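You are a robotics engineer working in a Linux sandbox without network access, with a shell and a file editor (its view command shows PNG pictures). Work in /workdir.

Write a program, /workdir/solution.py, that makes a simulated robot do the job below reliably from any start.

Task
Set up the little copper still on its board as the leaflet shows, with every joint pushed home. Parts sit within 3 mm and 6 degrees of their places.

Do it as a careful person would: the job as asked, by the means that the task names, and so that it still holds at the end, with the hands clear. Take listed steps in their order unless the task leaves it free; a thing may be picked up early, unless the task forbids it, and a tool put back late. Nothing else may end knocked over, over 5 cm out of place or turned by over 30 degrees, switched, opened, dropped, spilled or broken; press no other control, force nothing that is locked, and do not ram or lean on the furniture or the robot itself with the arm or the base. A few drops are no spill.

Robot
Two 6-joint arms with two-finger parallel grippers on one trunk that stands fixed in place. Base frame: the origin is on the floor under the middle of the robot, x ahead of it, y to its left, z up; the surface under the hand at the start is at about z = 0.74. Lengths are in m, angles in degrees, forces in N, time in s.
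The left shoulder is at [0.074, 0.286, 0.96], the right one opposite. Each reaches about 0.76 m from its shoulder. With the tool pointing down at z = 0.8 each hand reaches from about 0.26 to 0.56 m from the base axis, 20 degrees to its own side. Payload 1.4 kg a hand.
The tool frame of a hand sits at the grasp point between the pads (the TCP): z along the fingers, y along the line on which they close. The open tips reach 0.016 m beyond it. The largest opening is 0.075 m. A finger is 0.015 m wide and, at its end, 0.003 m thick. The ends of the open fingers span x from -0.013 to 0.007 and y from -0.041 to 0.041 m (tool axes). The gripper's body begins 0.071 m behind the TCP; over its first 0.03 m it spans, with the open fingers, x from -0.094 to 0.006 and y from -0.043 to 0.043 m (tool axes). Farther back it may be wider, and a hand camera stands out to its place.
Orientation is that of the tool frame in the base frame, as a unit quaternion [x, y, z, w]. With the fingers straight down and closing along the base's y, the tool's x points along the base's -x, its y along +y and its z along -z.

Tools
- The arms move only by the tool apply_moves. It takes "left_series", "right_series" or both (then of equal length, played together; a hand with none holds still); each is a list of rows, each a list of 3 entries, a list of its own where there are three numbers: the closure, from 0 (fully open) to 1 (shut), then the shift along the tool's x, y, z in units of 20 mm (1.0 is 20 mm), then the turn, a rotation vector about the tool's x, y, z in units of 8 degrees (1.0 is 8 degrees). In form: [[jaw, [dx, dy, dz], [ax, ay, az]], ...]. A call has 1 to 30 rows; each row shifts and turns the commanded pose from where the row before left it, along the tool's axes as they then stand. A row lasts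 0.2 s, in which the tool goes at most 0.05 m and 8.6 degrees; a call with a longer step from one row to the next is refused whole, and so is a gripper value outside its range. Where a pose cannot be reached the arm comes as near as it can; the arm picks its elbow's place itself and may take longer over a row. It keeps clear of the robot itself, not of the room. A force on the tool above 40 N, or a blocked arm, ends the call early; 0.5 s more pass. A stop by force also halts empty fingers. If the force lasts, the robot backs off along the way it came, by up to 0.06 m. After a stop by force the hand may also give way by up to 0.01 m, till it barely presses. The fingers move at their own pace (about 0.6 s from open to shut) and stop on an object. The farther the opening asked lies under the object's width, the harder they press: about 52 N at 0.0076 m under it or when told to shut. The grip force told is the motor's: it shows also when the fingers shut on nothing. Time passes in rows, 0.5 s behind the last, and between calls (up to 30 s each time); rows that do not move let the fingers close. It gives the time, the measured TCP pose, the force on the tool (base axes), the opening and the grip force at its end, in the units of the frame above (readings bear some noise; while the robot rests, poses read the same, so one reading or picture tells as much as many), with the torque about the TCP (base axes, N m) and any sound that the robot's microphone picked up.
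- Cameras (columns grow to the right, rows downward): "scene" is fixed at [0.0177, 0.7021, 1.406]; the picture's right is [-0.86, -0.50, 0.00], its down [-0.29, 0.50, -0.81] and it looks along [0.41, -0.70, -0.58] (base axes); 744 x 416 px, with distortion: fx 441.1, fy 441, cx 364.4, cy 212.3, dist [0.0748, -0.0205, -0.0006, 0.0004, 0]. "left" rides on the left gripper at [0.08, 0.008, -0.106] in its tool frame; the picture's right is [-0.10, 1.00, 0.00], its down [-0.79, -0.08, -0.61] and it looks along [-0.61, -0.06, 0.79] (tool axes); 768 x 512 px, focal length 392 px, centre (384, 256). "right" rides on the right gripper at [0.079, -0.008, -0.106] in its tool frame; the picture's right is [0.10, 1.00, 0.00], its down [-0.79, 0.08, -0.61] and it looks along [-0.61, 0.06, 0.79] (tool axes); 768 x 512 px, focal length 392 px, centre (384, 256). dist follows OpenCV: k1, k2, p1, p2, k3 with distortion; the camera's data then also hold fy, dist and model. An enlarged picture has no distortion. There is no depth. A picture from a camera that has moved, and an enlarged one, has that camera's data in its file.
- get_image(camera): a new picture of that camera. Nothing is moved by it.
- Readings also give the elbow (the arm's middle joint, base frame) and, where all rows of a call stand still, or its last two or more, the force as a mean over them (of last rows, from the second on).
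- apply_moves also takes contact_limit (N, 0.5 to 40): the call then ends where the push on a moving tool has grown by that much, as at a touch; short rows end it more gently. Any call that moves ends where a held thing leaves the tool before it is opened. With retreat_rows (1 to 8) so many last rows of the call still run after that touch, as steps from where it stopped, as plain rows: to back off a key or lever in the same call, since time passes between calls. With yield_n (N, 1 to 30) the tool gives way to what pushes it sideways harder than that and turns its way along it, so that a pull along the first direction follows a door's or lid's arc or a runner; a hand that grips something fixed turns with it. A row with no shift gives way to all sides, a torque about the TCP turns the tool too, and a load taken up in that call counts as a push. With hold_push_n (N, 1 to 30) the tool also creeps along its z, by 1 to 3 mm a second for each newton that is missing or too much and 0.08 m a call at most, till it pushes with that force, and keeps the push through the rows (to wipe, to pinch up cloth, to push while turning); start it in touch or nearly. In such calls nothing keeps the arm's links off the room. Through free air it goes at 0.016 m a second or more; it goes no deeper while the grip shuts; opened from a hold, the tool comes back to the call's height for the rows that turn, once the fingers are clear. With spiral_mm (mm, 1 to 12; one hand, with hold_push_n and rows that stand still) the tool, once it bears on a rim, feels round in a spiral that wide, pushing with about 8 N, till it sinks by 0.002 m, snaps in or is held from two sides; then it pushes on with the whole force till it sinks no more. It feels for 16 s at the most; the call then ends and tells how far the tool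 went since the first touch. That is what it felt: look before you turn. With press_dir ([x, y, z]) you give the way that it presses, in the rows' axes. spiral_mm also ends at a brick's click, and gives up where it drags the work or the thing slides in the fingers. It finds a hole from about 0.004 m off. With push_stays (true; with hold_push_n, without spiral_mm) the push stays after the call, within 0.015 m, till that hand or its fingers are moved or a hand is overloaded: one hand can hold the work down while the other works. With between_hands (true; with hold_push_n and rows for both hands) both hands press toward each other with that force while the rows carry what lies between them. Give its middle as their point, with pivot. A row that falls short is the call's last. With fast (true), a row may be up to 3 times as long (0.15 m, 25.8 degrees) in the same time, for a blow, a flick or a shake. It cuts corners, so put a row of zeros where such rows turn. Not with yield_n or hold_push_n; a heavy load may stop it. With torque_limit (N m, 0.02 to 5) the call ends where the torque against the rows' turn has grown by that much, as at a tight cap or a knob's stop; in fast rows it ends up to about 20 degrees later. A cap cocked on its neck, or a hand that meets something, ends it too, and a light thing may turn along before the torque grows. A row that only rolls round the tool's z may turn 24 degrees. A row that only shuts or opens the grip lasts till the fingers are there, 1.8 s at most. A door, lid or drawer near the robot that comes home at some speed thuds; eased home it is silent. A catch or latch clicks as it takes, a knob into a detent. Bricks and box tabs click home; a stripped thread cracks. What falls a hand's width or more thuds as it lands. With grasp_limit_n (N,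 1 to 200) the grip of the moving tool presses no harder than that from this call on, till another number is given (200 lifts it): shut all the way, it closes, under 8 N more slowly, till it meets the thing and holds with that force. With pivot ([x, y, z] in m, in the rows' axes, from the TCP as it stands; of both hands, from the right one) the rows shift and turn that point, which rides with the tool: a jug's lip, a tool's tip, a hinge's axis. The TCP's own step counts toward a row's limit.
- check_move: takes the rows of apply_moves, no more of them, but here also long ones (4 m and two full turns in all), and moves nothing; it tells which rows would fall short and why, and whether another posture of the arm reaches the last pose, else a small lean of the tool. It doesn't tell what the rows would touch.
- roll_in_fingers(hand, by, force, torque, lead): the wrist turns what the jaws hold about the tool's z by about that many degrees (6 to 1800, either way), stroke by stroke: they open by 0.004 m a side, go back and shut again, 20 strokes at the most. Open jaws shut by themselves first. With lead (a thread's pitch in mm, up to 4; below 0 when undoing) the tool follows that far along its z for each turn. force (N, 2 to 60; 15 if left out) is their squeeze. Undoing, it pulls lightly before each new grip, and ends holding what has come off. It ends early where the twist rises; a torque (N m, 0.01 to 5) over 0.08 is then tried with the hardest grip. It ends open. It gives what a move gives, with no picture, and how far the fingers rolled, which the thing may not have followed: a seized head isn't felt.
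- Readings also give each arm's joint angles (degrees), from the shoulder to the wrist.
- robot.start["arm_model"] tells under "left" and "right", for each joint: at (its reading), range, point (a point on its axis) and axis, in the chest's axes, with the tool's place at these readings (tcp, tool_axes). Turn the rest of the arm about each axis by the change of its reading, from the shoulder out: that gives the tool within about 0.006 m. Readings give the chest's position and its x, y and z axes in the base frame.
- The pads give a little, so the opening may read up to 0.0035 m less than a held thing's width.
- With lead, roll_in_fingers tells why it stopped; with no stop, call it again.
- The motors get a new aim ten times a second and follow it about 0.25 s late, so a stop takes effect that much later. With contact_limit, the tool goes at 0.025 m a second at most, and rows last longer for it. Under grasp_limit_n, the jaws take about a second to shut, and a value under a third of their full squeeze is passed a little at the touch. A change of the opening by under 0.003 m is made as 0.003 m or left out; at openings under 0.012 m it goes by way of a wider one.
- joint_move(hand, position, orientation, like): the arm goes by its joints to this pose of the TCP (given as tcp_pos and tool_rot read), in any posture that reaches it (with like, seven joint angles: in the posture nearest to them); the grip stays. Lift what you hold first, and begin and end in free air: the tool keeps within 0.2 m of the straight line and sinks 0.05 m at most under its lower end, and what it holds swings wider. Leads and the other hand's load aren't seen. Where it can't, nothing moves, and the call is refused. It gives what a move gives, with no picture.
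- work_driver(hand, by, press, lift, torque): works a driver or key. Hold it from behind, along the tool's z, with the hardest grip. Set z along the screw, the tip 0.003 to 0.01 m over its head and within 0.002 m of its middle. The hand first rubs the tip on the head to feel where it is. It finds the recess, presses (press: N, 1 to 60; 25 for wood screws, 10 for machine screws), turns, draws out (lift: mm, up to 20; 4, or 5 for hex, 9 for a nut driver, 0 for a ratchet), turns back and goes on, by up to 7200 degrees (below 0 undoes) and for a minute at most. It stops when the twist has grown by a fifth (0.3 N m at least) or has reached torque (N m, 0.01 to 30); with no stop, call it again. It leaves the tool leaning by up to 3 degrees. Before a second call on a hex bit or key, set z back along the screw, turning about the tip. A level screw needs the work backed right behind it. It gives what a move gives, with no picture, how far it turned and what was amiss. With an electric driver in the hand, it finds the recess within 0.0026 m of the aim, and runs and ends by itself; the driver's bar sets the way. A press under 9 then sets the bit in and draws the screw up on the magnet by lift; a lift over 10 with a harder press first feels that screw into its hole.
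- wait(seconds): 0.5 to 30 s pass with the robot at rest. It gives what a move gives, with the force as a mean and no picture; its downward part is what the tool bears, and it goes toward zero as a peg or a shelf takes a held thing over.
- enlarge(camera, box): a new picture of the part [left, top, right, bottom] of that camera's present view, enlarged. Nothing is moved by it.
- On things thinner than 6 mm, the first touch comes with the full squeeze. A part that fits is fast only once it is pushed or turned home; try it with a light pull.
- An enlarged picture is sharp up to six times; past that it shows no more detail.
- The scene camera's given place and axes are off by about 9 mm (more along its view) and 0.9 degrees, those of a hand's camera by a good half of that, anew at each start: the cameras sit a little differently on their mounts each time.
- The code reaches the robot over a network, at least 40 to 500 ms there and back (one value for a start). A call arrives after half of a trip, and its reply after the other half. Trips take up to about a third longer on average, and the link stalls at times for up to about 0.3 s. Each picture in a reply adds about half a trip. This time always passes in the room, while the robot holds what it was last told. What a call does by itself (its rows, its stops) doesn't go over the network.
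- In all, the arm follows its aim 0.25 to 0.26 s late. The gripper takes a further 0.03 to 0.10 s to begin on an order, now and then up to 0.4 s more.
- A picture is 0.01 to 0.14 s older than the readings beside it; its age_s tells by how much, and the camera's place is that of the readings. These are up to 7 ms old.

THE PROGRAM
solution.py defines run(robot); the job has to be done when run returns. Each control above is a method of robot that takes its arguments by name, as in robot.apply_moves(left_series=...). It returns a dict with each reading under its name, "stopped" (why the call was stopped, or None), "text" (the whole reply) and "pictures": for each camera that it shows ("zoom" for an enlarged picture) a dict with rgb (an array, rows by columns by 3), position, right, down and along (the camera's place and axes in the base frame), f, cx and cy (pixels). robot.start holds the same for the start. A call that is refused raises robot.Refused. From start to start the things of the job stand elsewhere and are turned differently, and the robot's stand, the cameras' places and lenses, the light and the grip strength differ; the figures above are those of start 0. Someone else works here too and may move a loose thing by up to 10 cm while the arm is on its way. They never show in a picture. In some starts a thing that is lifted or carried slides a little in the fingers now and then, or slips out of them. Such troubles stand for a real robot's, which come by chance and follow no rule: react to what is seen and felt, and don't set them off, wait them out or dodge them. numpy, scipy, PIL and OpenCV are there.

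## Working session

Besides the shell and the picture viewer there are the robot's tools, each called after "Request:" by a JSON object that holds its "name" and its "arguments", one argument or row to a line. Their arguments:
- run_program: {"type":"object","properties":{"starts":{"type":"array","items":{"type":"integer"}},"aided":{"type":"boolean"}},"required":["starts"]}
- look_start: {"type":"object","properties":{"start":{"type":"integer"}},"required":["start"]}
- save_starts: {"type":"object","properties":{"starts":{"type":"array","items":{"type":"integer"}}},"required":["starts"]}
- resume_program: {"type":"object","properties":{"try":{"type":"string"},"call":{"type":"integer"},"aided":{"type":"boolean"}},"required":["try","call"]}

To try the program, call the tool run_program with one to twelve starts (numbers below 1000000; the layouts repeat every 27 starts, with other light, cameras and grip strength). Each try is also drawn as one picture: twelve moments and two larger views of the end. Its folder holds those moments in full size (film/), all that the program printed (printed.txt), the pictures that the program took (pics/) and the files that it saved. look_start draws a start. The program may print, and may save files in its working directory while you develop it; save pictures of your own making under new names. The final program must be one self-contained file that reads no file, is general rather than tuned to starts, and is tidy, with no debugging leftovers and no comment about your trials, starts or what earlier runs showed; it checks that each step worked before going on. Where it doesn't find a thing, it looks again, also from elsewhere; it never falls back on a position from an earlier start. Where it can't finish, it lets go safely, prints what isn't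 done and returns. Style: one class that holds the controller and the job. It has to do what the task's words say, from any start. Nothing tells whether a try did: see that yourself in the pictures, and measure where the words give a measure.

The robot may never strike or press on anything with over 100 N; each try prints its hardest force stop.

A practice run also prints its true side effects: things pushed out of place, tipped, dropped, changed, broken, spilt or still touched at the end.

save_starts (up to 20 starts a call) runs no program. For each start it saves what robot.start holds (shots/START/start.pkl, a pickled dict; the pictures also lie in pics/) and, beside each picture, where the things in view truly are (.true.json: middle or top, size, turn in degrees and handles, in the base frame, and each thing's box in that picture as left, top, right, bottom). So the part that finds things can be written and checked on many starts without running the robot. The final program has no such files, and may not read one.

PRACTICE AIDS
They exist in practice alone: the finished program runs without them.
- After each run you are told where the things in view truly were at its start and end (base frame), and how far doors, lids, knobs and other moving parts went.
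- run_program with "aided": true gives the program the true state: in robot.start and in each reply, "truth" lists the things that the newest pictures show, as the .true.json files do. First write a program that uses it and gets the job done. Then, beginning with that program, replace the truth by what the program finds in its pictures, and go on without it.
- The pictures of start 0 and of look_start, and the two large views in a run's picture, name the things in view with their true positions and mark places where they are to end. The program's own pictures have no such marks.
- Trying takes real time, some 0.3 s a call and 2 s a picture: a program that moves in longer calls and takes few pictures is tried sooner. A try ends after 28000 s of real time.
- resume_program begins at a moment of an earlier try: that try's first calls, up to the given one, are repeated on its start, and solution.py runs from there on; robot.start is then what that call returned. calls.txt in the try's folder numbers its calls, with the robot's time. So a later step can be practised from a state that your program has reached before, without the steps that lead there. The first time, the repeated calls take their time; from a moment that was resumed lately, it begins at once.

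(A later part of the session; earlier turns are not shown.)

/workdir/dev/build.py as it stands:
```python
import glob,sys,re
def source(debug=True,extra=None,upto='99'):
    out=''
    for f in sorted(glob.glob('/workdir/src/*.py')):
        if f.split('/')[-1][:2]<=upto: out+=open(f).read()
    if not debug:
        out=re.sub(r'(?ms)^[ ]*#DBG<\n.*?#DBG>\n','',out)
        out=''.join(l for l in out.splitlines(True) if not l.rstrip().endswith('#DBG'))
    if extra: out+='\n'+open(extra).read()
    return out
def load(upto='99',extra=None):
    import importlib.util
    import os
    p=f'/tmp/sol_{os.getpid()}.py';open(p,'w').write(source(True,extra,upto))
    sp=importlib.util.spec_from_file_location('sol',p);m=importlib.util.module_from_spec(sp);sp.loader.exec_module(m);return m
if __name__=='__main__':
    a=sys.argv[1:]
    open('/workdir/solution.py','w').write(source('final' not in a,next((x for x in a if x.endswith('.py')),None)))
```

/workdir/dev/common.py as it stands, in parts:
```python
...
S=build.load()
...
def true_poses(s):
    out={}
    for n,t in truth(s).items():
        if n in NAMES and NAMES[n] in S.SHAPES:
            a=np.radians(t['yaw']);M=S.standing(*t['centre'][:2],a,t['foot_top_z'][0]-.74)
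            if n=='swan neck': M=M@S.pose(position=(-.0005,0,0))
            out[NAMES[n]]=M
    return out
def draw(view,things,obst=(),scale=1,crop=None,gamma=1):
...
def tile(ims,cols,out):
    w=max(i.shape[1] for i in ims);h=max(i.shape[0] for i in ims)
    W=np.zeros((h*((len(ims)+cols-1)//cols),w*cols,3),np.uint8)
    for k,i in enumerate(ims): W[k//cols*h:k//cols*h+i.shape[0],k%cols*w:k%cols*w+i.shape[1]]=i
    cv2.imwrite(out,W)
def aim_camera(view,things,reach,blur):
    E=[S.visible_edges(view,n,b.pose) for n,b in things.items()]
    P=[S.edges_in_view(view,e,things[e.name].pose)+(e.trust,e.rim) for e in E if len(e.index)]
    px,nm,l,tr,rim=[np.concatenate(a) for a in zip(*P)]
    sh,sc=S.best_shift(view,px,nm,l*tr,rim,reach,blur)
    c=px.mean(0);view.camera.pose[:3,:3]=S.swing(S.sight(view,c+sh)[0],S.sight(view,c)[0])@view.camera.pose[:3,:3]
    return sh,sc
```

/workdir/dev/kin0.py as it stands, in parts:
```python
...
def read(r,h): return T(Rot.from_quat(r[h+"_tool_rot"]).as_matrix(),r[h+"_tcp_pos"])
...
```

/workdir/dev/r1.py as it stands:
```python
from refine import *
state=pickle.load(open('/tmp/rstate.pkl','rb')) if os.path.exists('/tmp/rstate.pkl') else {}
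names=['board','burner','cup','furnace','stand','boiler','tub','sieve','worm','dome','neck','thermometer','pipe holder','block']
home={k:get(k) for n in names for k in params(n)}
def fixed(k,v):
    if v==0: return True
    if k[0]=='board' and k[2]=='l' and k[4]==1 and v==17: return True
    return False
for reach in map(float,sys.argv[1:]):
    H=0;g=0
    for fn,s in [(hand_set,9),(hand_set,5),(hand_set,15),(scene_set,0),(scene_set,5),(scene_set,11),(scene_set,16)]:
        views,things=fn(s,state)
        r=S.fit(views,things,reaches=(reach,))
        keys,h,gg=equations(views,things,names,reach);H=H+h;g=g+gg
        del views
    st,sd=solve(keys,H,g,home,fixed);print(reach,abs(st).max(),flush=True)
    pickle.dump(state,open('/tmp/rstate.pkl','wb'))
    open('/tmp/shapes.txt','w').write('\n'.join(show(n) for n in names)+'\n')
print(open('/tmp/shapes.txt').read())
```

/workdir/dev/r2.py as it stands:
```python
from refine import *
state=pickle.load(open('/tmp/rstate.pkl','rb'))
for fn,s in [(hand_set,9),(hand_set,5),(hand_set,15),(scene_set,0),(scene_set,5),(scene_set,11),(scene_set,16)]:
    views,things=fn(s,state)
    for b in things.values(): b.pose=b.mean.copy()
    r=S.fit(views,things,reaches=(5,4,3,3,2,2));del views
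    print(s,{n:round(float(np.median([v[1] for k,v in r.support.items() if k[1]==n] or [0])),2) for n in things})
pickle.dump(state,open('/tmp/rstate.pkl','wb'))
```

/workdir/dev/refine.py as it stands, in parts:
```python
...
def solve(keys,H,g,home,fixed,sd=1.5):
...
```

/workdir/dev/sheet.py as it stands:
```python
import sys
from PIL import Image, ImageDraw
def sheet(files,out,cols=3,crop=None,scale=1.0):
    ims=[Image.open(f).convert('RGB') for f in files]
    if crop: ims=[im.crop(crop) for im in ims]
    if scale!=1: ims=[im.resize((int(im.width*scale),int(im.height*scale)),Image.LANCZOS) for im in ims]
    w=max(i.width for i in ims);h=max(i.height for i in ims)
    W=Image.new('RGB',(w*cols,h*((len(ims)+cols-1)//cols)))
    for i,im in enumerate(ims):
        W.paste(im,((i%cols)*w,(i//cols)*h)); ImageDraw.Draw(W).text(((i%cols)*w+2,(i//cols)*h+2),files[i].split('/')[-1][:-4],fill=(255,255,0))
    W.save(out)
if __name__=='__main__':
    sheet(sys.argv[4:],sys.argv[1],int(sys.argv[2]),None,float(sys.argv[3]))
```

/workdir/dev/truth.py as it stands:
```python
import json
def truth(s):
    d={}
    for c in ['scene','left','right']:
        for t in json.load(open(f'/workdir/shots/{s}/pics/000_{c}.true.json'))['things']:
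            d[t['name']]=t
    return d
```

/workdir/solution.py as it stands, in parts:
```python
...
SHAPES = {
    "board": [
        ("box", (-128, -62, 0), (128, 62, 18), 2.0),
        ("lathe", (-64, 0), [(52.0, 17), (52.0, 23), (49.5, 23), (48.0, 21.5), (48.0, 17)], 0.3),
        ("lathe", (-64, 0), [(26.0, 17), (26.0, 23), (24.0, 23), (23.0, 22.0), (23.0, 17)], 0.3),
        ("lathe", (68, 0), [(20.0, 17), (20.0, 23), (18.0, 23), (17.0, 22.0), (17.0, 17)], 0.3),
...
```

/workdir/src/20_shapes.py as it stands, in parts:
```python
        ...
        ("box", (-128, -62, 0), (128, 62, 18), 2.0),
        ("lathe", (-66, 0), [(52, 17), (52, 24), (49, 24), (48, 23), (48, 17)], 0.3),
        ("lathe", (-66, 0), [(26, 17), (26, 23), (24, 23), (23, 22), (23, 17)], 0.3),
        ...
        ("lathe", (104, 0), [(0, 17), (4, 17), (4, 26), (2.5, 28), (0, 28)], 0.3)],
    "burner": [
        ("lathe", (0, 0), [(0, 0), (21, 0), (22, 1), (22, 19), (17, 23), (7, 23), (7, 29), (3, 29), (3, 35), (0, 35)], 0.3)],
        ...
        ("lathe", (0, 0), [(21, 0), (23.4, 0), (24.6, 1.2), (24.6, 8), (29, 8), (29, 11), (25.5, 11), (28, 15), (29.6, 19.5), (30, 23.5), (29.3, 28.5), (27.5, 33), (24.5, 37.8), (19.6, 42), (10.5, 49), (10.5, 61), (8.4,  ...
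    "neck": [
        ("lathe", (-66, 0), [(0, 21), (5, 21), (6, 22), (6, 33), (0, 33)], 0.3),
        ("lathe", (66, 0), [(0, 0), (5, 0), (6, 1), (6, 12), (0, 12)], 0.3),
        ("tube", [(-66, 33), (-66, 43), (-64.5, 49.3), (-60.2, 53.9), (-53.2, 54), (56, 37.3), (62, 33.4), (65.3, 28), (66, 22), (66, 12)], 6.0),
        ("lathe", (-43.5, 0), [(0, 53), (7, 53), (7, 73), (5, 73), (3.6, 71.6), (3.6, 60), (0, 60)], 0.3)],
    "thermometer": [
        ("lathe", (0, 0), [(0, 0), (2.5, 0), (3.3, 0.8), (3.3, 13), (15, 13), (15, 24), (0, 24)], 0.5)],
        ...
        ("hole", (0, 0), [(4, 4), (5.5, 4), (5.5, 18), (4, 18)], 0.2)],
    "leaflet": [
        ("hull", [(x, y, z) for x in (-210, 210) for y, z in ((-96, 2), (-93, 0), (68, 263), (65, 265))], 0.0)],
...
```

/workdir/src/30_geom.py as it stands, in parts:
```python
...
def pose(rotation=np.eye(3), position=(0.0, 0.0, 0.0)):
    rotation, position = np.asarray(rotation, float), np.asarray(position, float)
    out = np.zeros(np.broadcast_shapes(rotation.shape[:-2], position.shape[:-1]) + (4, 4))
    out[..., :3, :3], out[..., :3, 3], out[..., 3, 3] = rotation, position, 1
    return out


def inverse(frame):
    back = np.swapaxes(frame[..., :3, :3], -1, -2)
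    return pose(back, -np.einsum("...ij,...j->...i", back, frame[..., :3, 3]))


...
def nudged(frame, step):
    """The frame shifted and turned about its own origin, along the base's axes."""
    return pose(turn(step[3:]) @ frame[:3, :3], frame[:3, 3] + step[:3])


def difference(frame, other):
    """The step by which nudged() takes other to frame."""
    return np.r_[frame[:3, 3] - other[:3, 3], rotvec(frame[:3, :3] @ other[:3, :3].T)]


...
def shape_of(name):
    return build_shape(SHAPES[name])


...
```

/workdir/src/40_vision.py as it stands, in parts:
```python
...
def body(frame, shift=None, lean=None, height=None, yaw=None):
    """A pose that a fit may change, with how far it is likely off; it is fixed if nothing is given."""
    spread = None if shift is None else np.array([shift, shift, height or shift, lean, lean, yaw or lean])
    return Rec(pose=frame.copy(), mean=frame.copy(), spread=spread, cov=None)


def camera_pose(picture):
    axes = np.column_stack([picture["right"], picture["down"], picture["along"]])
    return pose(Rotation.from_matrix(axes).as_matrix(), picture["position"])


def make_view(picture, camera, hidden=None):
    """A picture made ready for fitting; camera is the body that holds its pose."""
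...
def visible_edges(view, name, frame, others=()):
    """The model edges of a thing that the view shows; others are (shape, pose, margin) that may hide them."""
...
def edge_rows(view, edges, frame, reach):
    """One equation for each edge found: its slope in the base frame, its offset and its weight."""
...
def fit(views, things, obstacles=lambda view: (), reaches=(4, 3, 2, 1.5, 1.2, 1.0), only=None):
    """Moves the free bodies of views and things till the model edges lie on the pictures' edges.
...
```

View /workdir/pics/tmp.png

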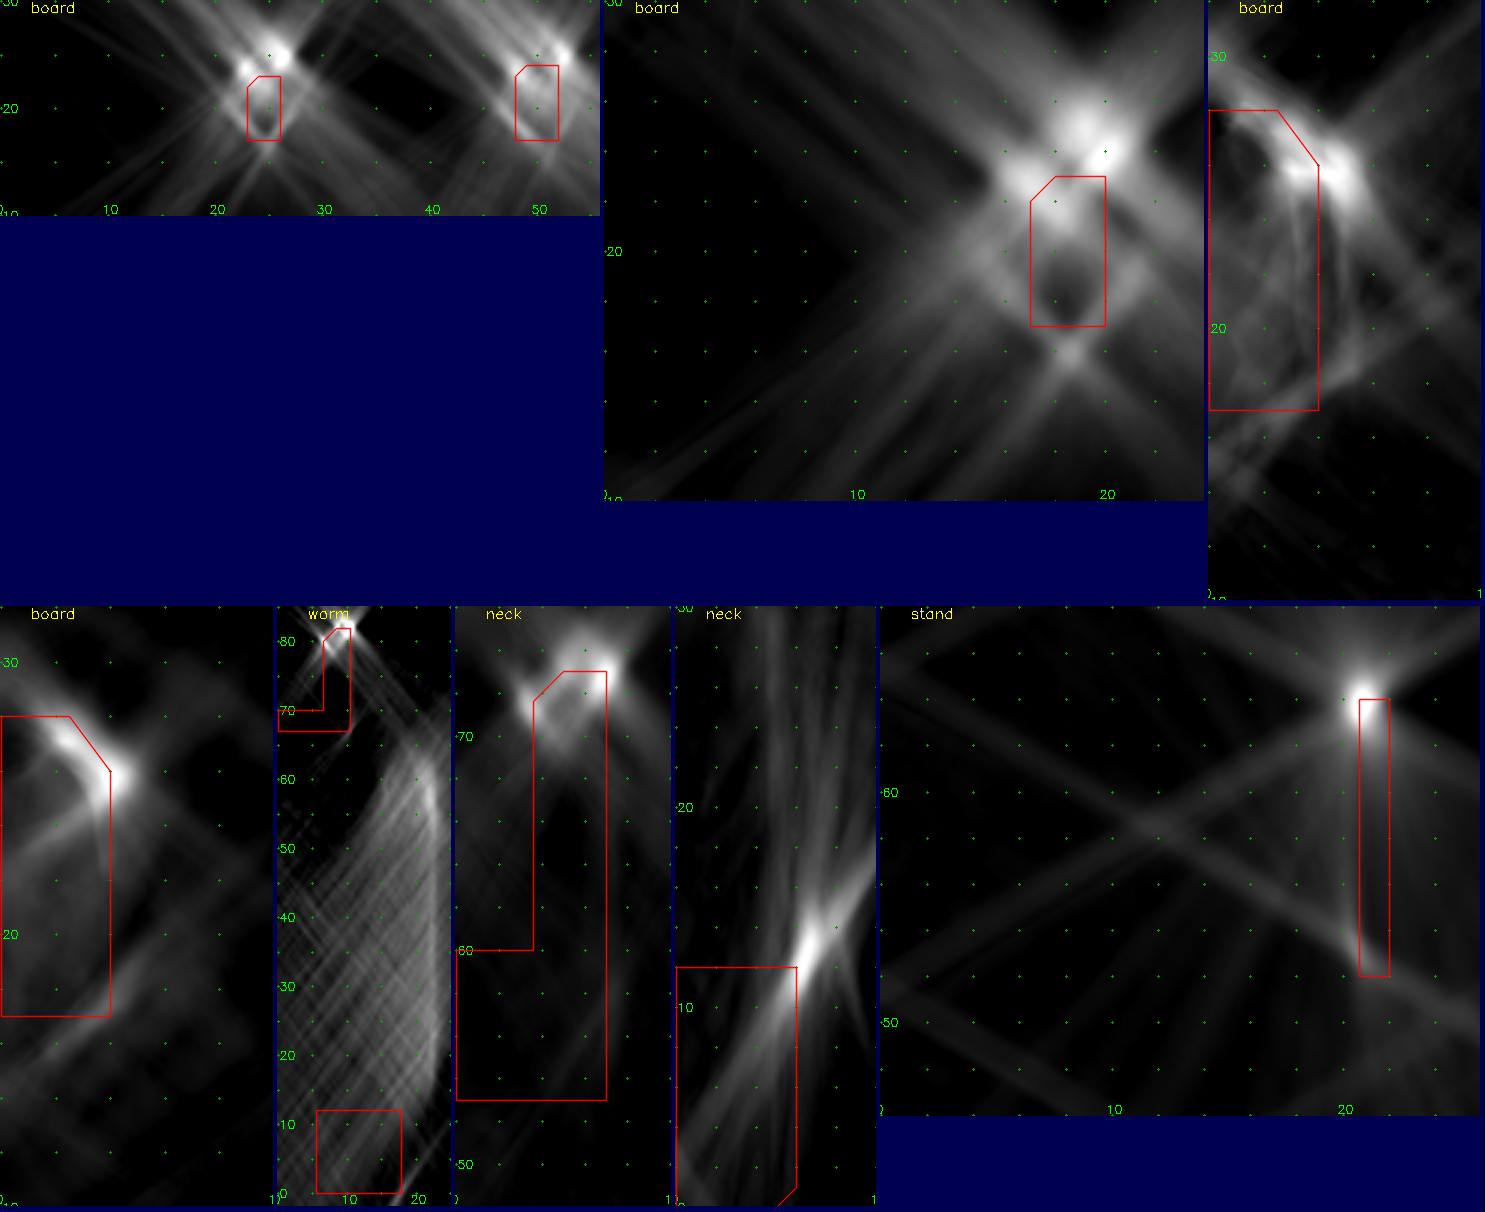

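```bash
cd /workdir && python3 - <<'EOF'
p='/workdir/src/20_shapes.py';s=open(p).read()
a=s.index('        ("lathe", (-66, 0), [(52');b=s.index('    "burner": [')
s=s[:a]+'''        ("lathe", (-65, 0), [(52, 17), (52, 25), (49.3, 25), (48, 23.7), (48, 17)], 0.3),
        ("lathe", (-65, 0), [(26, 17), (26, 25), (24.2, 25), (23, 23.8), (23, 17)], 0.3),
        ("lathe", (65, 0), [(20, 17), (20, 25), (18.2, 25), (17, 23.8), (17, 17)], 0.3),
        ("lathe", (27, 0), [(0, 17), (4, 17), (4, 26), (2, 28), (0, 28)], 0.3),
        ("lathe", (103, 0), [(0, 17), (4, 17), (4, 26), (2, 28), (0, 28)], 0.3)],
'''+s[b:]
a=s.index('    "neck": [');b=s.index('    "thermometer": [')
s=s[:a]+'''    "neck": [
        ("lathe", (-65, 0), [(0, 21), (5, 21), (6, 22), (6, 33), (0, 33)], 0.3),
        ("lathe", (65, 0), [(0, 0), (5, 0), (6, 1), (6, 12), (0, 12)], 0.3),
        ("tube", [(-65, 33), (-65, 43), (-63.8, 49.3), (-59.7, 53.5), (-53, 54), (55, 37.3), (61, 34), (64.2, 28), (65, 22), (65, 12)], 6.0),
        ("lathe", (-43.5, 0), [(0, 53), (7, 53), (7, 73), (5, 73), (3.6, 71.6), (3.6, 60), (0, 60)], 0.3)],
'''+s[b:]
open(p,'w').write(s)
p='/workdir/dev/r1.py';s=open(p).read()
s=s.replace("    return False","    if k[2]=='b' and k[0]=='board' and k[4]<2: return True\n    return False").replace("solve(keys,H,g,home,fixed)","solve(keys,H,g,home,fixed,.5)")
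open(p,'w').write(s)
EOF
sed -i "s/if n=='swan neck': M=M@S.pose(position=(-.0005,0,0))/if n=='swan neck': M=M@S.pose(position=(0,0,0))/" dev/common.py; python3 dev/r2.py >/dev/null; python3 dev/r1.py 2 2 1.5 1.5 1.5
```

```text
2.0 0.8410839878891497
2.0 0.5266993439492587
1.5 0.1661303568182337
1.5 0.1842585066893066
1.5 0.23752017675538978
    "board": [
        ("box", (-128, -62, 0), (128, 62, 16.9), 2),
        ("lathe", (-65.2, 0), [(52.2, 17), (52.2, 24.4), (49.3, 24.5), (48.1, 22.7), (48.1, 17)], 0.3),
        ("lathe", (-65.2, 0), [(26.1, 17), (26.1, 24.3), (24, 24.3), (22.9, 22.8), (22.9, 17)], 0.3),
        ("lathe", (65.2, 0), [(20.1, 17), (20.1, 24.2), (18, 24.3), (16.9, 22.9), (16.9, 17)], 0.3),
        ("lathe", (27.2, 0), [(0, 17), (3.9, 17), (3.9, 25.5), (2.1, 27.7), (0, 27.7)], 0.3),
        ("lathe", (103.4, 0), [(0, 17), (3.9, 17), (3.9, 25.5), (2, 27.6), (0, 27.6)], 0.3)],
    "burner": [
        ("lathe", (0, 0), [(0, 0), (20.9, 0), (21.9, 1), (21.9, 18.7), (17, 22.8), (7, 22.8), (7, 28.7), (2.9, 28.7), (2.9, 34.8), (0, 34.8)], 0.3)],
    "cup": [
        ("lathe", (0, 0), [(0, 0), (15.2, 0), (16, 1), (16, 7.9), (19.8, 40.4), (20.4, 40.4), (20.4, 42.1), (16.4, 42.1), (16.4, 39.8), (12.9, 4), (0, 4)], 0.4)],
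    "furnace": [
        ("lathe", (0, 0), [(44, 0), (46, 0), (47, 0.8), (47, 46.2), (51, 46.2), (51, 51.9), (45.9, 51.9), (44, 50.2)], 0.5)],
    "stand": [
        ("box", (-46, -28.9, 52.2), (46, 28.9, 63.8), 0.7),
        ("box", (-46, -28.8, 0), (-30, 28.9, 52), 0.7),
        ("box", (30, -28.9, 0), (46, 28.9, 52), 0.7),
        ("hole", (0, 0), [(20.8, 52.6), (22, 52.6), (22, 63.6), (20.8, 63.6)], 0.2)],
    "boiler": [
        ("lathe", (0, 0), [(0, 0), (40.7, 0), (42.7, 1.8), (42.7, 7.2), (48, 7.2), (48, 11), (50.1, 17.3), (52.5, 24.2), (53.4, 30.1), (52.3, 36.4), (50.1, 43.5), (47, 48.6), (41.8, 53.3), (34.9, 58.4), (28, 62.9), (28, 75.6), (25.9, 75.6), (24.9, 75.7), (24.9, 60.4), (20, 60.4), (20, 57.9), (48.1, 40.1), (39.8, 4), (0, 4)], 0.4)],
    "tub": [
        ("lathe", (0, 0), [(0, 0), (18.5, 0), (20, 1.5), (20, 7.2), (36.7, 7.2), (36.7, 74.5), (39, 74.5), (39.1, 76.6), (33.9, 76.6), (33.9, 11.2), (5, 11.2), (5, 20.1), (3.3, 21.7), (0, 21.7)], 0.4)],
    "sieve": [
        ("lathe", (0, 0), [(0, 0), (22.6, 0), (24.1, 2.2), (24.1, 3.3), (23.2, 4), (4, 4), (4, 17.9), (7, 17.9), (7, 31.6), (0, 31.6)], 0.3)],
    "worm": [
        ("lathe", (0, 0), [(5.5, 0), (17.9, 0), (17.9, 11.9), (5.5, 11.9)], 0.4),
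        ("coil", (0, 0), [(14.5, 16.1), (22.2, 16.1), (22.2, 63), (14.5, 63)], 3.5),
        ("lathe", (0, 0), [(0, 66.9), (10.5, 66.9), (10.5, 82), (8.4, 82), (6.5, 80.2), (6.5, 70), (0, 70)], 0.4)],
    "dome": [
        ("lathe", (0, 0), [(21, 0), (23.2, 0), (24.4, 1.3), (24.4, 8.2), (29, 8.2), (29, 10.6), (24.9, 10.6), (27.7, 15.1), (29.5, 19.5), (29.9, 23.5), (29, 28.5), (27.6, 33.3), (24.8, 37.5), (19.5, 41.8), (10.5, 48.9), (10.5, 60.8), (8.4, 60.8), (6.5, 58.9), (6.5, 48.9), (0, 48.9), (0, 45), (21, 30)], 0.4)],
    "neck": [
        ("lathe", (-65, 0), [(0, 21), (5, 21), (6, 22), (6, 33), (0, 33)], 0.3),
        ("lathe", (65, 0), [(0, 0), (5, 0), (6, 1), (6, 12), (0, 12)], 0.3),
        ("tube", [(-65.2, 33), (-65.2, 43), (-64.1, 49.4), (-59.9, 53.8), (-53, 54), (55.1, 37.5), (61.1, 34.2), (64.3, 28.1), (64.9, 22), (64.9, 12)], 5.9),
        ("lathe", (-43.2, 0), [(0, 52.9), (7, 52.9), (7, 72.7), (4.9, 72.7), (3.5, 71.4), (3.5, 60), (0, 60)], 0.3)],
    "thermometer": [
        ("lathe", (0, 0), [(0, 0), (2.5, 0), (3.2, 0.8), (3.2, 12.9), (15, 12.9), (15, 23.7), (0, 23.7)], 0.5)],
    "pipe holder": [
        ("box", (-84, -22, 0), (84.1, 22.1, 17.7), 0.7),
        ("box", (-84.1, -21.9, 17.9), (-46, 22, 38.8), 0.7)],
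    "block": [
        ("box", (-17.9, -17.9, 0), (18.2, 18, 17.7), 0.7),
        ("hole", (0, 0), [(4, 4), (5.5, 4), (5.5, 17.8), (4, 17.8)], 0.2)],
```

```bash
cd /workdir && cat dev/t_finger.py dev/show_hand.py; ls runs/008_start9/pics/*.png; python3 dev/sheet.py pics/tmp.png 3 0.72 $(ls runs/008_start9/pics/*.png | tail -n +4 | head -9)
```

```text
from common import *
ims=[]
for f,h,w in (('shots/0/pics/000_left.png','left',.0749),('runs/007_start9/pics/230_right.png','right',0),('runs/007_start9/pics/082_left.png','left',.0128),('shots/5/pics/000_right.png','right',.0749)):
    p=pic('/workdir/'+f);st=pickle.load(open('/workdir/shots/0/start.pkl','rb'))
    tool=S.pose(S.Rotation.from_quat(st[h+'_tool_rot']).as_matrix(),st[h+'_tcp_pos'])
    m=S.inverse(tool)@S.camera_pose(st['pictures'][h]);print(np.round(m*1000,1))
    v=S.make_view(p,S.body(m));th={'finger+':S.body(S.pose(position=(0,w/2,0))),'finger-':S.body(S.pose(position=(0,-w/2,0))),'palm':S.body(np.eye(4))}
    ims.append(draw(v,th,scale=1.3,gamma=.5)[230:])
tile(ims,2,'/workdir/pics/tmp.png')
def run(robot):
    f=open("log.txt","w")
    L,R=Arm(robot,"left"),Arm(robot,"right")
    R.jm(tool([.37,-.22,1.03],90,53))
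    for az,tilt in ((0,0),(-90,0),(90,0)):
        M=tool([.37 if az==0 else .35,.13,.96],az,tilt);M[:3,3]+=M[:3,0]*(.02 if az==0 else .04)
        M=M if az else T(M[:3,:3],M[:3,3])
        try: L.jm(M)
        except robot.Refused as e: print(az,e,file=f);continue
        for j in (0,1):
            r=L.grip(j);r=robot.wait(seconds=1);print(az,j,r["left_tcp_pos"],r["left_tool_rot"],file=f)
            robot.enlarge(camera="right",box=[384-180,256-150,384+180,256+130])
    f.close()
runs/008_start9/pics/000_left.png
runs/008_start9/pics/000_right.png
runs/008_start9/pics/000_scene.png
runs/008_start9/pics/006_zoom.png
runs/008_start9/pics/009_zoom.png
runs/008_start9/pics/014_zoom.png
runs/008_start9/pics/018_zoom.png
```

View /workdir/pics/tmp.png

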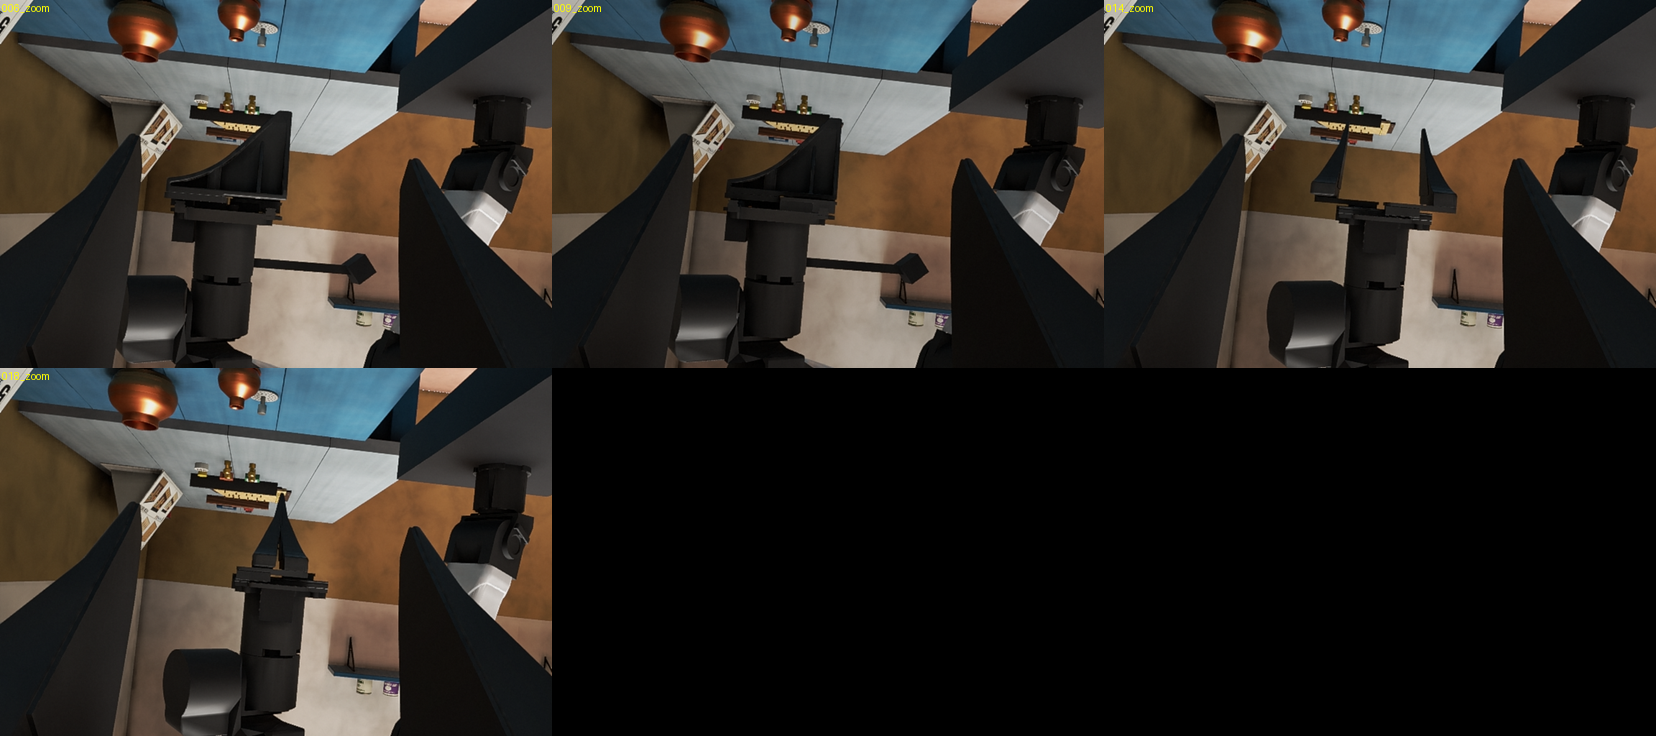

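```bash
cd /workdir && python3 - <<'EOF'
import re
p='/workdir/src/20_shapes.py';s=open(p).read()
a=s.index('    "board": [');b=s.index('    "leaflet": [')
new='''    "board": [
        ("box", (-128, -62, 0), (128, 62, 16.6), 1.8),
        ("lathe", (-65, 0), [(52.1, 16), (52.1, 24.3), (49.4, 24.3), (48, 22.7), (48, 16)], 0.3),
        ("lathe", (-65, 0), [(26.1, 16), (26.1, 24.3), (24.1, 24.3), (22.9, 22.8), (22.9, 16)], 0.3),
        ("lathe", (65, 0), [(20.1, 16), (20.1, 24.3), (18.1, 24.3), (16.9, 22.9), (16.9, 16)], 0.3),
        ("lathe", (27, 0), [(0, 16), (4, 16), (4, 25.7), (2, 28), (0, 28)], 0.3),
        ("lathe", (103, 0), [(0, 16), (4, 16), (4, 25.7), (2, 28), (0, 28)], 0.3)],
    "burner": [
        ("lathe", (0, 0), [(0, 0), (21, 0), (22, 1), (22, 19), (17, 23), (7, 23), (7, 29), (3, 29), (3, 35), (0, 35)], 0.3)],
    "cup": [
        ("lathe", (0, 0), [(0, 0), (15.2, 0), (16, 1), (16, 8), (19.8, 40.4), (20.4, 40.4), (20.4, 42.3), (16.4, 42.3),
                           (16.4, 40), (13, 4), (0, 4)], 0.4)],
    "furnace": [
        ("lathe", (0, 0), [(44, 0), (46, 0), (47, 1), (47, 46), (51, 46), (51, 52), (46, 52), (44, 50.2)], 0.5)],
    "stand": [
        ("box", (-46, -29, 52), (46, 29, 64), 0.7),
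        ("box", (-46, -29, 0), (-30, 29, 52), 0.7),
        ("box", (30, -29, 0), (46, 29, 52), 0.7),
        ("hole", (0, 0), [(20.8, 52), (22, 52), (22, 64), (20.8, 64)], 0.2)],
    "boiler": [
        ("lathe", (0, 0), [(0, 0), (41, 0), (43, 2), (43, 8), (48, 8), (48, 11), (50.2, 17.3), (52.5, 24.3), (53.4, 30.2),
                           (52.3, 36.5), (50.1, 43.6), (47, 48.7), (41.8, 53.4), (35, 58.5), (28, 63), (28, 76), (25, 76),
                           (25, 60.6), (20, 60.6), (20, 58), (48, 40), (40, 4), (0, 4)], 0.4)],
    "tub": [
        ("lathe", (0, 0), [(0, 0), (18.5, 0), (20, 1.5), (20, 7.4), (36.8, 7.4), (36.8, 73.5), (39, 73.5), (39, 76.9),
                           (34, 76.9), (34, 11.3), (5, 11.3), (5, 20.2), (3.3, 21.9), (0, 21.9)], 0.4)],
    "sieve": [
        ("lathe", (0, 0), [(0, 0), (23.2, 0), (24.2, 1), (24.2, 3.3), (23.2, 4.1), (4, 4.1), (4, 18), (7, 18), (7, 31.9),
                           (0, 31.9)], 0.3)],
    "worm": [
        ("lathe", (0, 0), [(5.5, 0), (18, 0), (18, 12), (5.5, 12)], 0.4),
        ("coil", (0, 0), [(14.5, 16), (22.2, 16), (22.2, 63), (14.5, 63)], 3.5),
        ("lathe", (0, 0), [(0, 67), (10.5, 67), (10.5, 82.2), (8.4, 82.2), (6.5, 80.3), (6.5, 70), (0, 70)], 0.4)],
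    "dome": [
        ("lathe", (0, 0), [(21, 0), (23.2, 0), (24.5, 1.3), (24.5, 8), (29, 8), (29, 11), (25, 11), (27.7, 15.2),
                           (29.5, 19.6), (30, 23.6), (29.1, 28.6), (27.6, 33.4), (24.8, 37.6), (19.5, 42), (10.5, 49),
                           (10.5, 61), (8.4, 61), (6.5, 59.1), (6.5, 49), (0, 49), (0, 45), (21, 30)], 0.4)],
    "neck": [
        ("lathe", (-65, 0), [(0, 21), (5, 21), (6, 22), (6, 33), (0, 33)], 0.3),
        ("lathe", (65, 0), [(0, 0), (5, 0), (6, 1), (6, 12), (0, 12)], 0.3),
        ("tube", [(-65, 33), (-65, 43), (-64, 49.5), (-59.8, 53.9), (-53, 54.1), (55.1, 37.6), (61.1, 34.3), (64.3, 28.2),
                  (65, 22), (65, 12)], 6.0),
        ("lathe", (-43.2, 0), [(0, 53), (7, 53), (7, 72.9), (5, 72.9), (3.5, 71.5), (3.5, 60), (0, 60)], 0.3)],
    "thermometer": [
        ("lathe", (0, 0), [(0, 0), (2.4, 0), (3.2, 0.8), (3.2, 13), (15, 13), (15, 24), (0, 24)], 0.5)],
    "pipe holder": [
        ("box", (-84, -22, 0), (84, 22, 18), 0.7),
        ("box", (-84, -22, 18), (-46, 22, 39), 0.7)],
    "block": [
        ("box", (-18, -18, 0), (18, 18, 18), 0.7),
        ("hole", (0, 0), [(4, 4), (5.5, 4), (5.5, 18), (4, 18)], 0.2)],
'''
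open(p,'w').write(s[:a]+new+s[b:])
EOF
cat > dev/t_finger.py <<'EOF'
from common import *
# mean picture of the fingers, aligned over the starts by homothety of the mask
def start_view(s,h):
    st=pickle.load(open(f'/workdir/shots/{s}/start.pkl','rb'))
    tool=S.pose(S.Rotation.from_quat(st[h+'_tool_rot']).as_matrix(),st[h+'_tcp_pos'])
    m=S.inverse(tool)@S.camera_pose(st['pictures'][h])
    return S.make_view(st['pictures'][h],S.body(m,.005,.009)),st[h+'_gripper_width']
def fingers(w): return {'finger+':S.body(S.pose(position=(0,w/2,0))),'finger-':S.body(S.pose(position=(0,-w/2,0)))}
if __name__=='__main__':
    ims=[]
    for s,h in((1,'left'),(5,'right'),(7,'left'),(12,'right')):
        v,w=start_view(s,h);ims.append(draw(v,fingers(w),scale=1.3,gamma=.4)[230:,60:940])
    tile(ims,2,'/workdir/pics/tmp.png')
EOF
python3 dev/t_finger.py
```

```text
(no output)
```

View /workdir/pics/tmp.png

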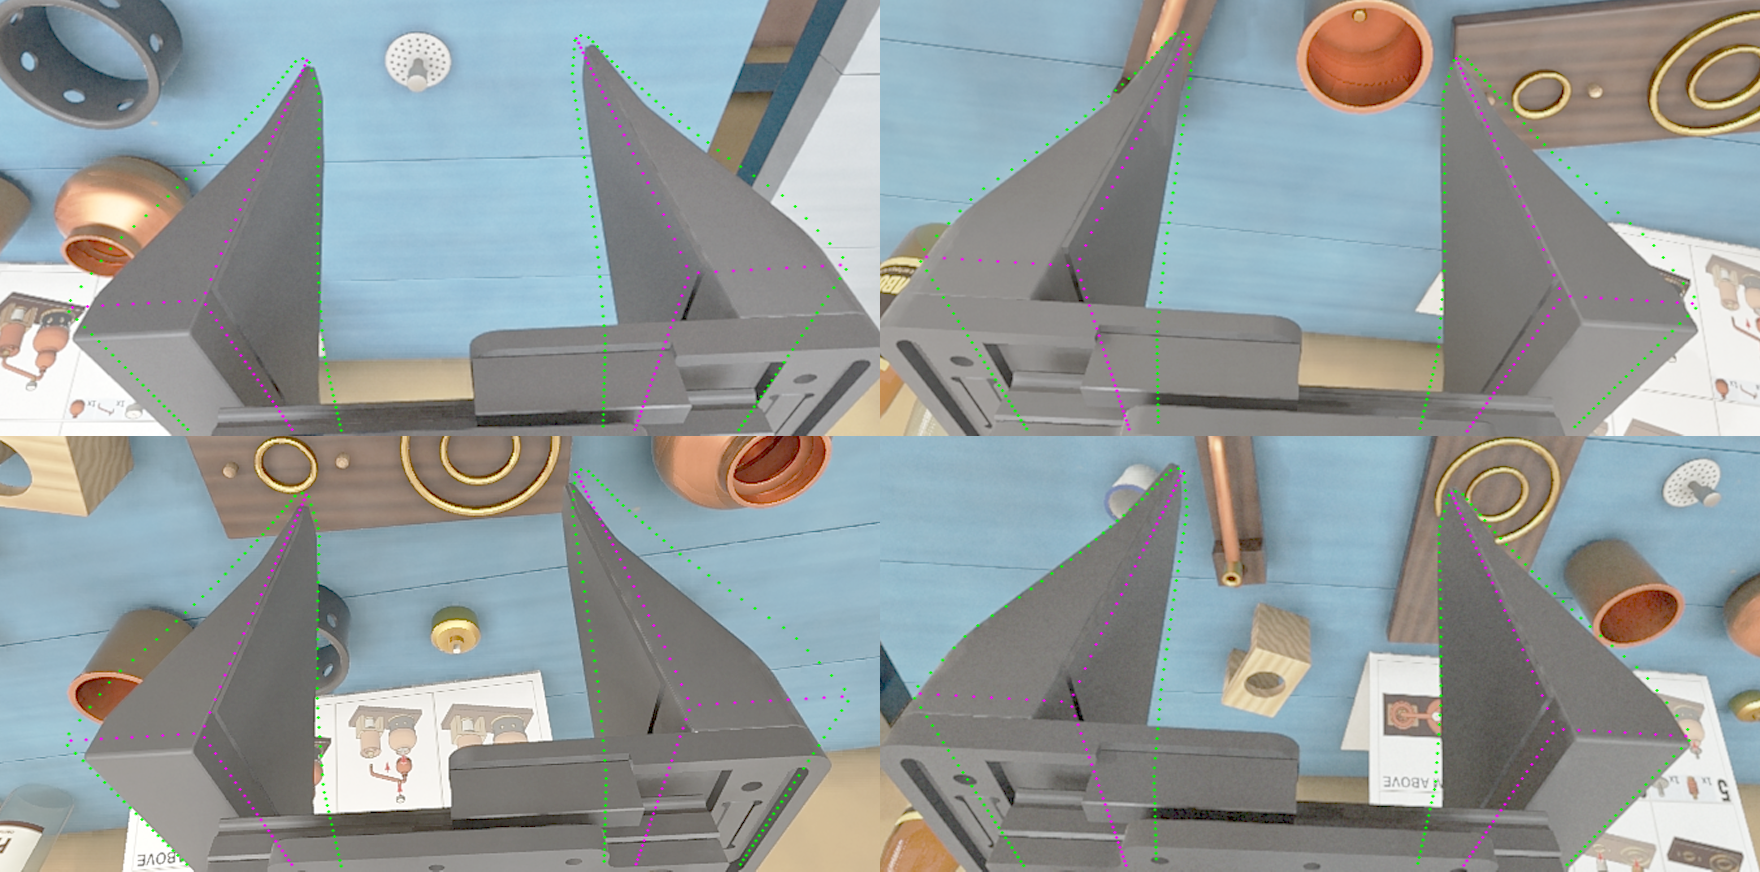

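```bash
cd /workdir && cat > dev/r_finger.py <<'EOF'
from t_finger import *
F=np.array([(16,-7,3.5,0,2.5),(13,-10.5,5,0,3),(6,-15,5.2,0,4),(-2,-21,5.5,0,5),(-12,-29,5.5,0.3,8),(-22,-40,6,.6,12),(-32,-53,6,1,16),(-42,-75,6,1.5,21),(-50,-97,6,2,23),(-59,-98,6,2,25)],float)
F0=F.copy()
def setF():
    for n,sg in(('finger+',1),('finger-',-1)):
        S.SHAPES[n]=[("hull",[(x,sg*y,s[0]) for s in pair for x in s[1:3] for y in s[3:5]],0.) for pair in zip(F,F[1:])]
    S.shape_of.cache_clear()
setF()
V=[]
for s in range(20):
    for h in('left','right'):
        v,w=start_view(s,h);v.hidden=np.zeros((512,768),np.uint8);v.hidden[395:]=1;v.th=fingers(w);v.s=s;v.h=h
        aim_camera(v,v.th,18,2);S.fit([v],v.th,reaches=(8,6,5,4));V.append(v)
cam={h:[v.camera for v in V if v.s==9 and v.h==h][0] for h in('left','right')}
for f,h,w in(('013','left',.0428),('036','left',.0072),('059','left',.0552),('082','left',.0128),('104','left',.020),('130','right',.0392),('150','right',.058),('171','right',.0056),('191','right',.0204),('211','right',.0112),('230','right',0.)):
    v=S.make_view(pic(f'/workdir/runs/007_start9/pics/{f}_{h}.png'),cam[h]);v.hidden=np.zeros((512,768),np.uint8);v.hidden[370:]=1;v.th=fingers(w+(.001 if w else 0));v.s=9;v.h=h;V.append(v)
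for reach in(6,5,4,4,3,3,2,2,2,1.5,1.5):
    cams=list({id(v.camera):v.camera for v in V}.values());k=F.size;n=k+6*len(cams);H=np.zeros((n,n));g=np.zeros(n);sl={id(c):k+6*i for i,c in enumerate(cams)}
    for c in cams:
        s=slice(sl[id(c)],sl[id(c)]+6);H[s,s]+=np.diag(c.spread**-2.);g[s]+=c.spread**-2.*S.difference(c.mean,c.pose)
    sup=[]
    for v in V:
        for name,t in v.th.items():
            sg=1 if name=='finger+' else -1
            e=S.visible_edges(v,name,t.pose);row=S.edge_rows(v,e,t.pose,reach);P=e.points/S.MM*[1,sg,1];N=len(P);r=np.arange(N)
            u=np.interp(-P[:,2],-F[:,0],np.arange(len(F)));i=np.minimum(u.astype(int),len(F)-2);tt=u-i;sec=F[i]*(1-tt[:,None])+F[i+1]*tt[:,None]
            a=np.clip((P[:,0]-sec[:,1])/(sec[:,2]-sec[:,1]),0,1);b=np.clip((P[:,1]-sec[:,3])/(sec[:,4]-sec[:,3]),0,1)
            J=np.zeros((N,n))
            for ii,w in((i,1-tt),(i+1,tt)):
                for col,val in((1,(1-a)*row.slope[:,0]),(2,a*row.slope[:,0]),(3,(1-b)*sg*row.slope[:,1]),(4,b*sg*row.slope[:,1])): J[r,ii*5+col]+=w*val*S.MM
            J[:,sl[id(v.camera)]:sl[id(v.camera)]+6]=-np.c_[row.slope,np.cross(row.world-v.camera.pose[:3,3],row.slope)]
            w=row.weight/(1+(row.offset/(.7*reach))**2)**2*np.where(e.rim,1,.2)
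            H+=J.T@(J*w[:,None]);g+=J.T@(w*row.offset);sup.append(np.mean(abs(row.offset[e.rim])<1))
    w=np.tile([1e6,1/3**2,1/.3**2,1/.15**2,1/2**2],len(F))*30;H[:k,:k]+=np.diag(w);g[:k]+=w*(F0-F).ravel()
    st=np.linalg.solve(H,g);F+=st[:k].reshape(F.shape);setF()
    for c in cams: c.pose=S.nudged(c.pose,st[sl[id(c)]:sl[id(c)]+6])
    print(reach,np.mean(sup),abs(st[:k]).max())
print(F.round(1).tolist())
E=np.array([S.difference(c.pose,c.mean)*[1e3,1e3,1e3,57.3,57.3,57.3] for c in cams]);print(E[::2].mean(0),E[1::2].mean(0),E.std(0));print(E[[10,11,18,19,30,31]])
tile([draw(v,v.th,scale=1.3,gamma=.4)[230:560,60:940] for v in (V[2],V[11],V[14],V[25],V[43],V[50])],2,'/workdir/pics/tmp.png')
EOF
python3 dev/r_finger.py
```

```text
6 0.5990158814210846 3.067041743080283
5 0.7893792931136435 2.0639139053250415
4 0.8211350819279366 0.4579452558099094
4 0.8250929568606861 0.28744305966447053
3 0.8403383754261864 0.09367988481492426
3 0.8387709176663549 0.05533995069722584
2 0.8417116547418284 0.6068089253596948
2 0.8337329532648174 0.49789677727277715
2 0.8291268208024417 0.3698687737800698
1.5 0.8302286496142238 0.9515156920881424
1.5 0.8249360870482217 0.6220762871249806
[[16.0, -6.8, 3.6, -0.0, 2.8], [13.0, -9.7, 5.0, 0.0, 2.7], [6.0, -15.7, 5.2, -0.0, 3.8], [-2.0, -21.7, 5.5, -0.0, 5.1], [-12.0, -29.3, 5.5, 0.3, 6.9], [-22.0, -37.0, 6.0, 0.7, 10.5], [-32.0, -51.6, 6.0, 1.0, 14.8], [-42.0, -75.0, 6.0, 1.5, 19.1], [-50.0, -97.0, 6.0, 2.0, 22.1], [-59.0, -98.0, 6.0, 2.0, 22.8]]
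[-0.47 -1.12  1.24 -0.01 -0.16  0.14] [-0.79 -0.51  1.06 -0.1  -0.13 -0.15] [3.58 2.92 3.   0.29 0.24 0.25]
[[ 3.63 -5.57 -1.37 -0.4  -0.21  0.42]
 [-1.02  1.35  2.32  0.05  0.19 -0.22]
 [ 3.6  -1.42  2.76 -0.36 -0.29 -0.09]
 [ 0.96 -1.22  0.27  0.03  0.25 -0.2 ]
 [ 1.83 -0.06  1.47  0.39 -0.21  0.38]
 [-0.61  2.43 -2.94  0.24  0.03 -0.32]]
```

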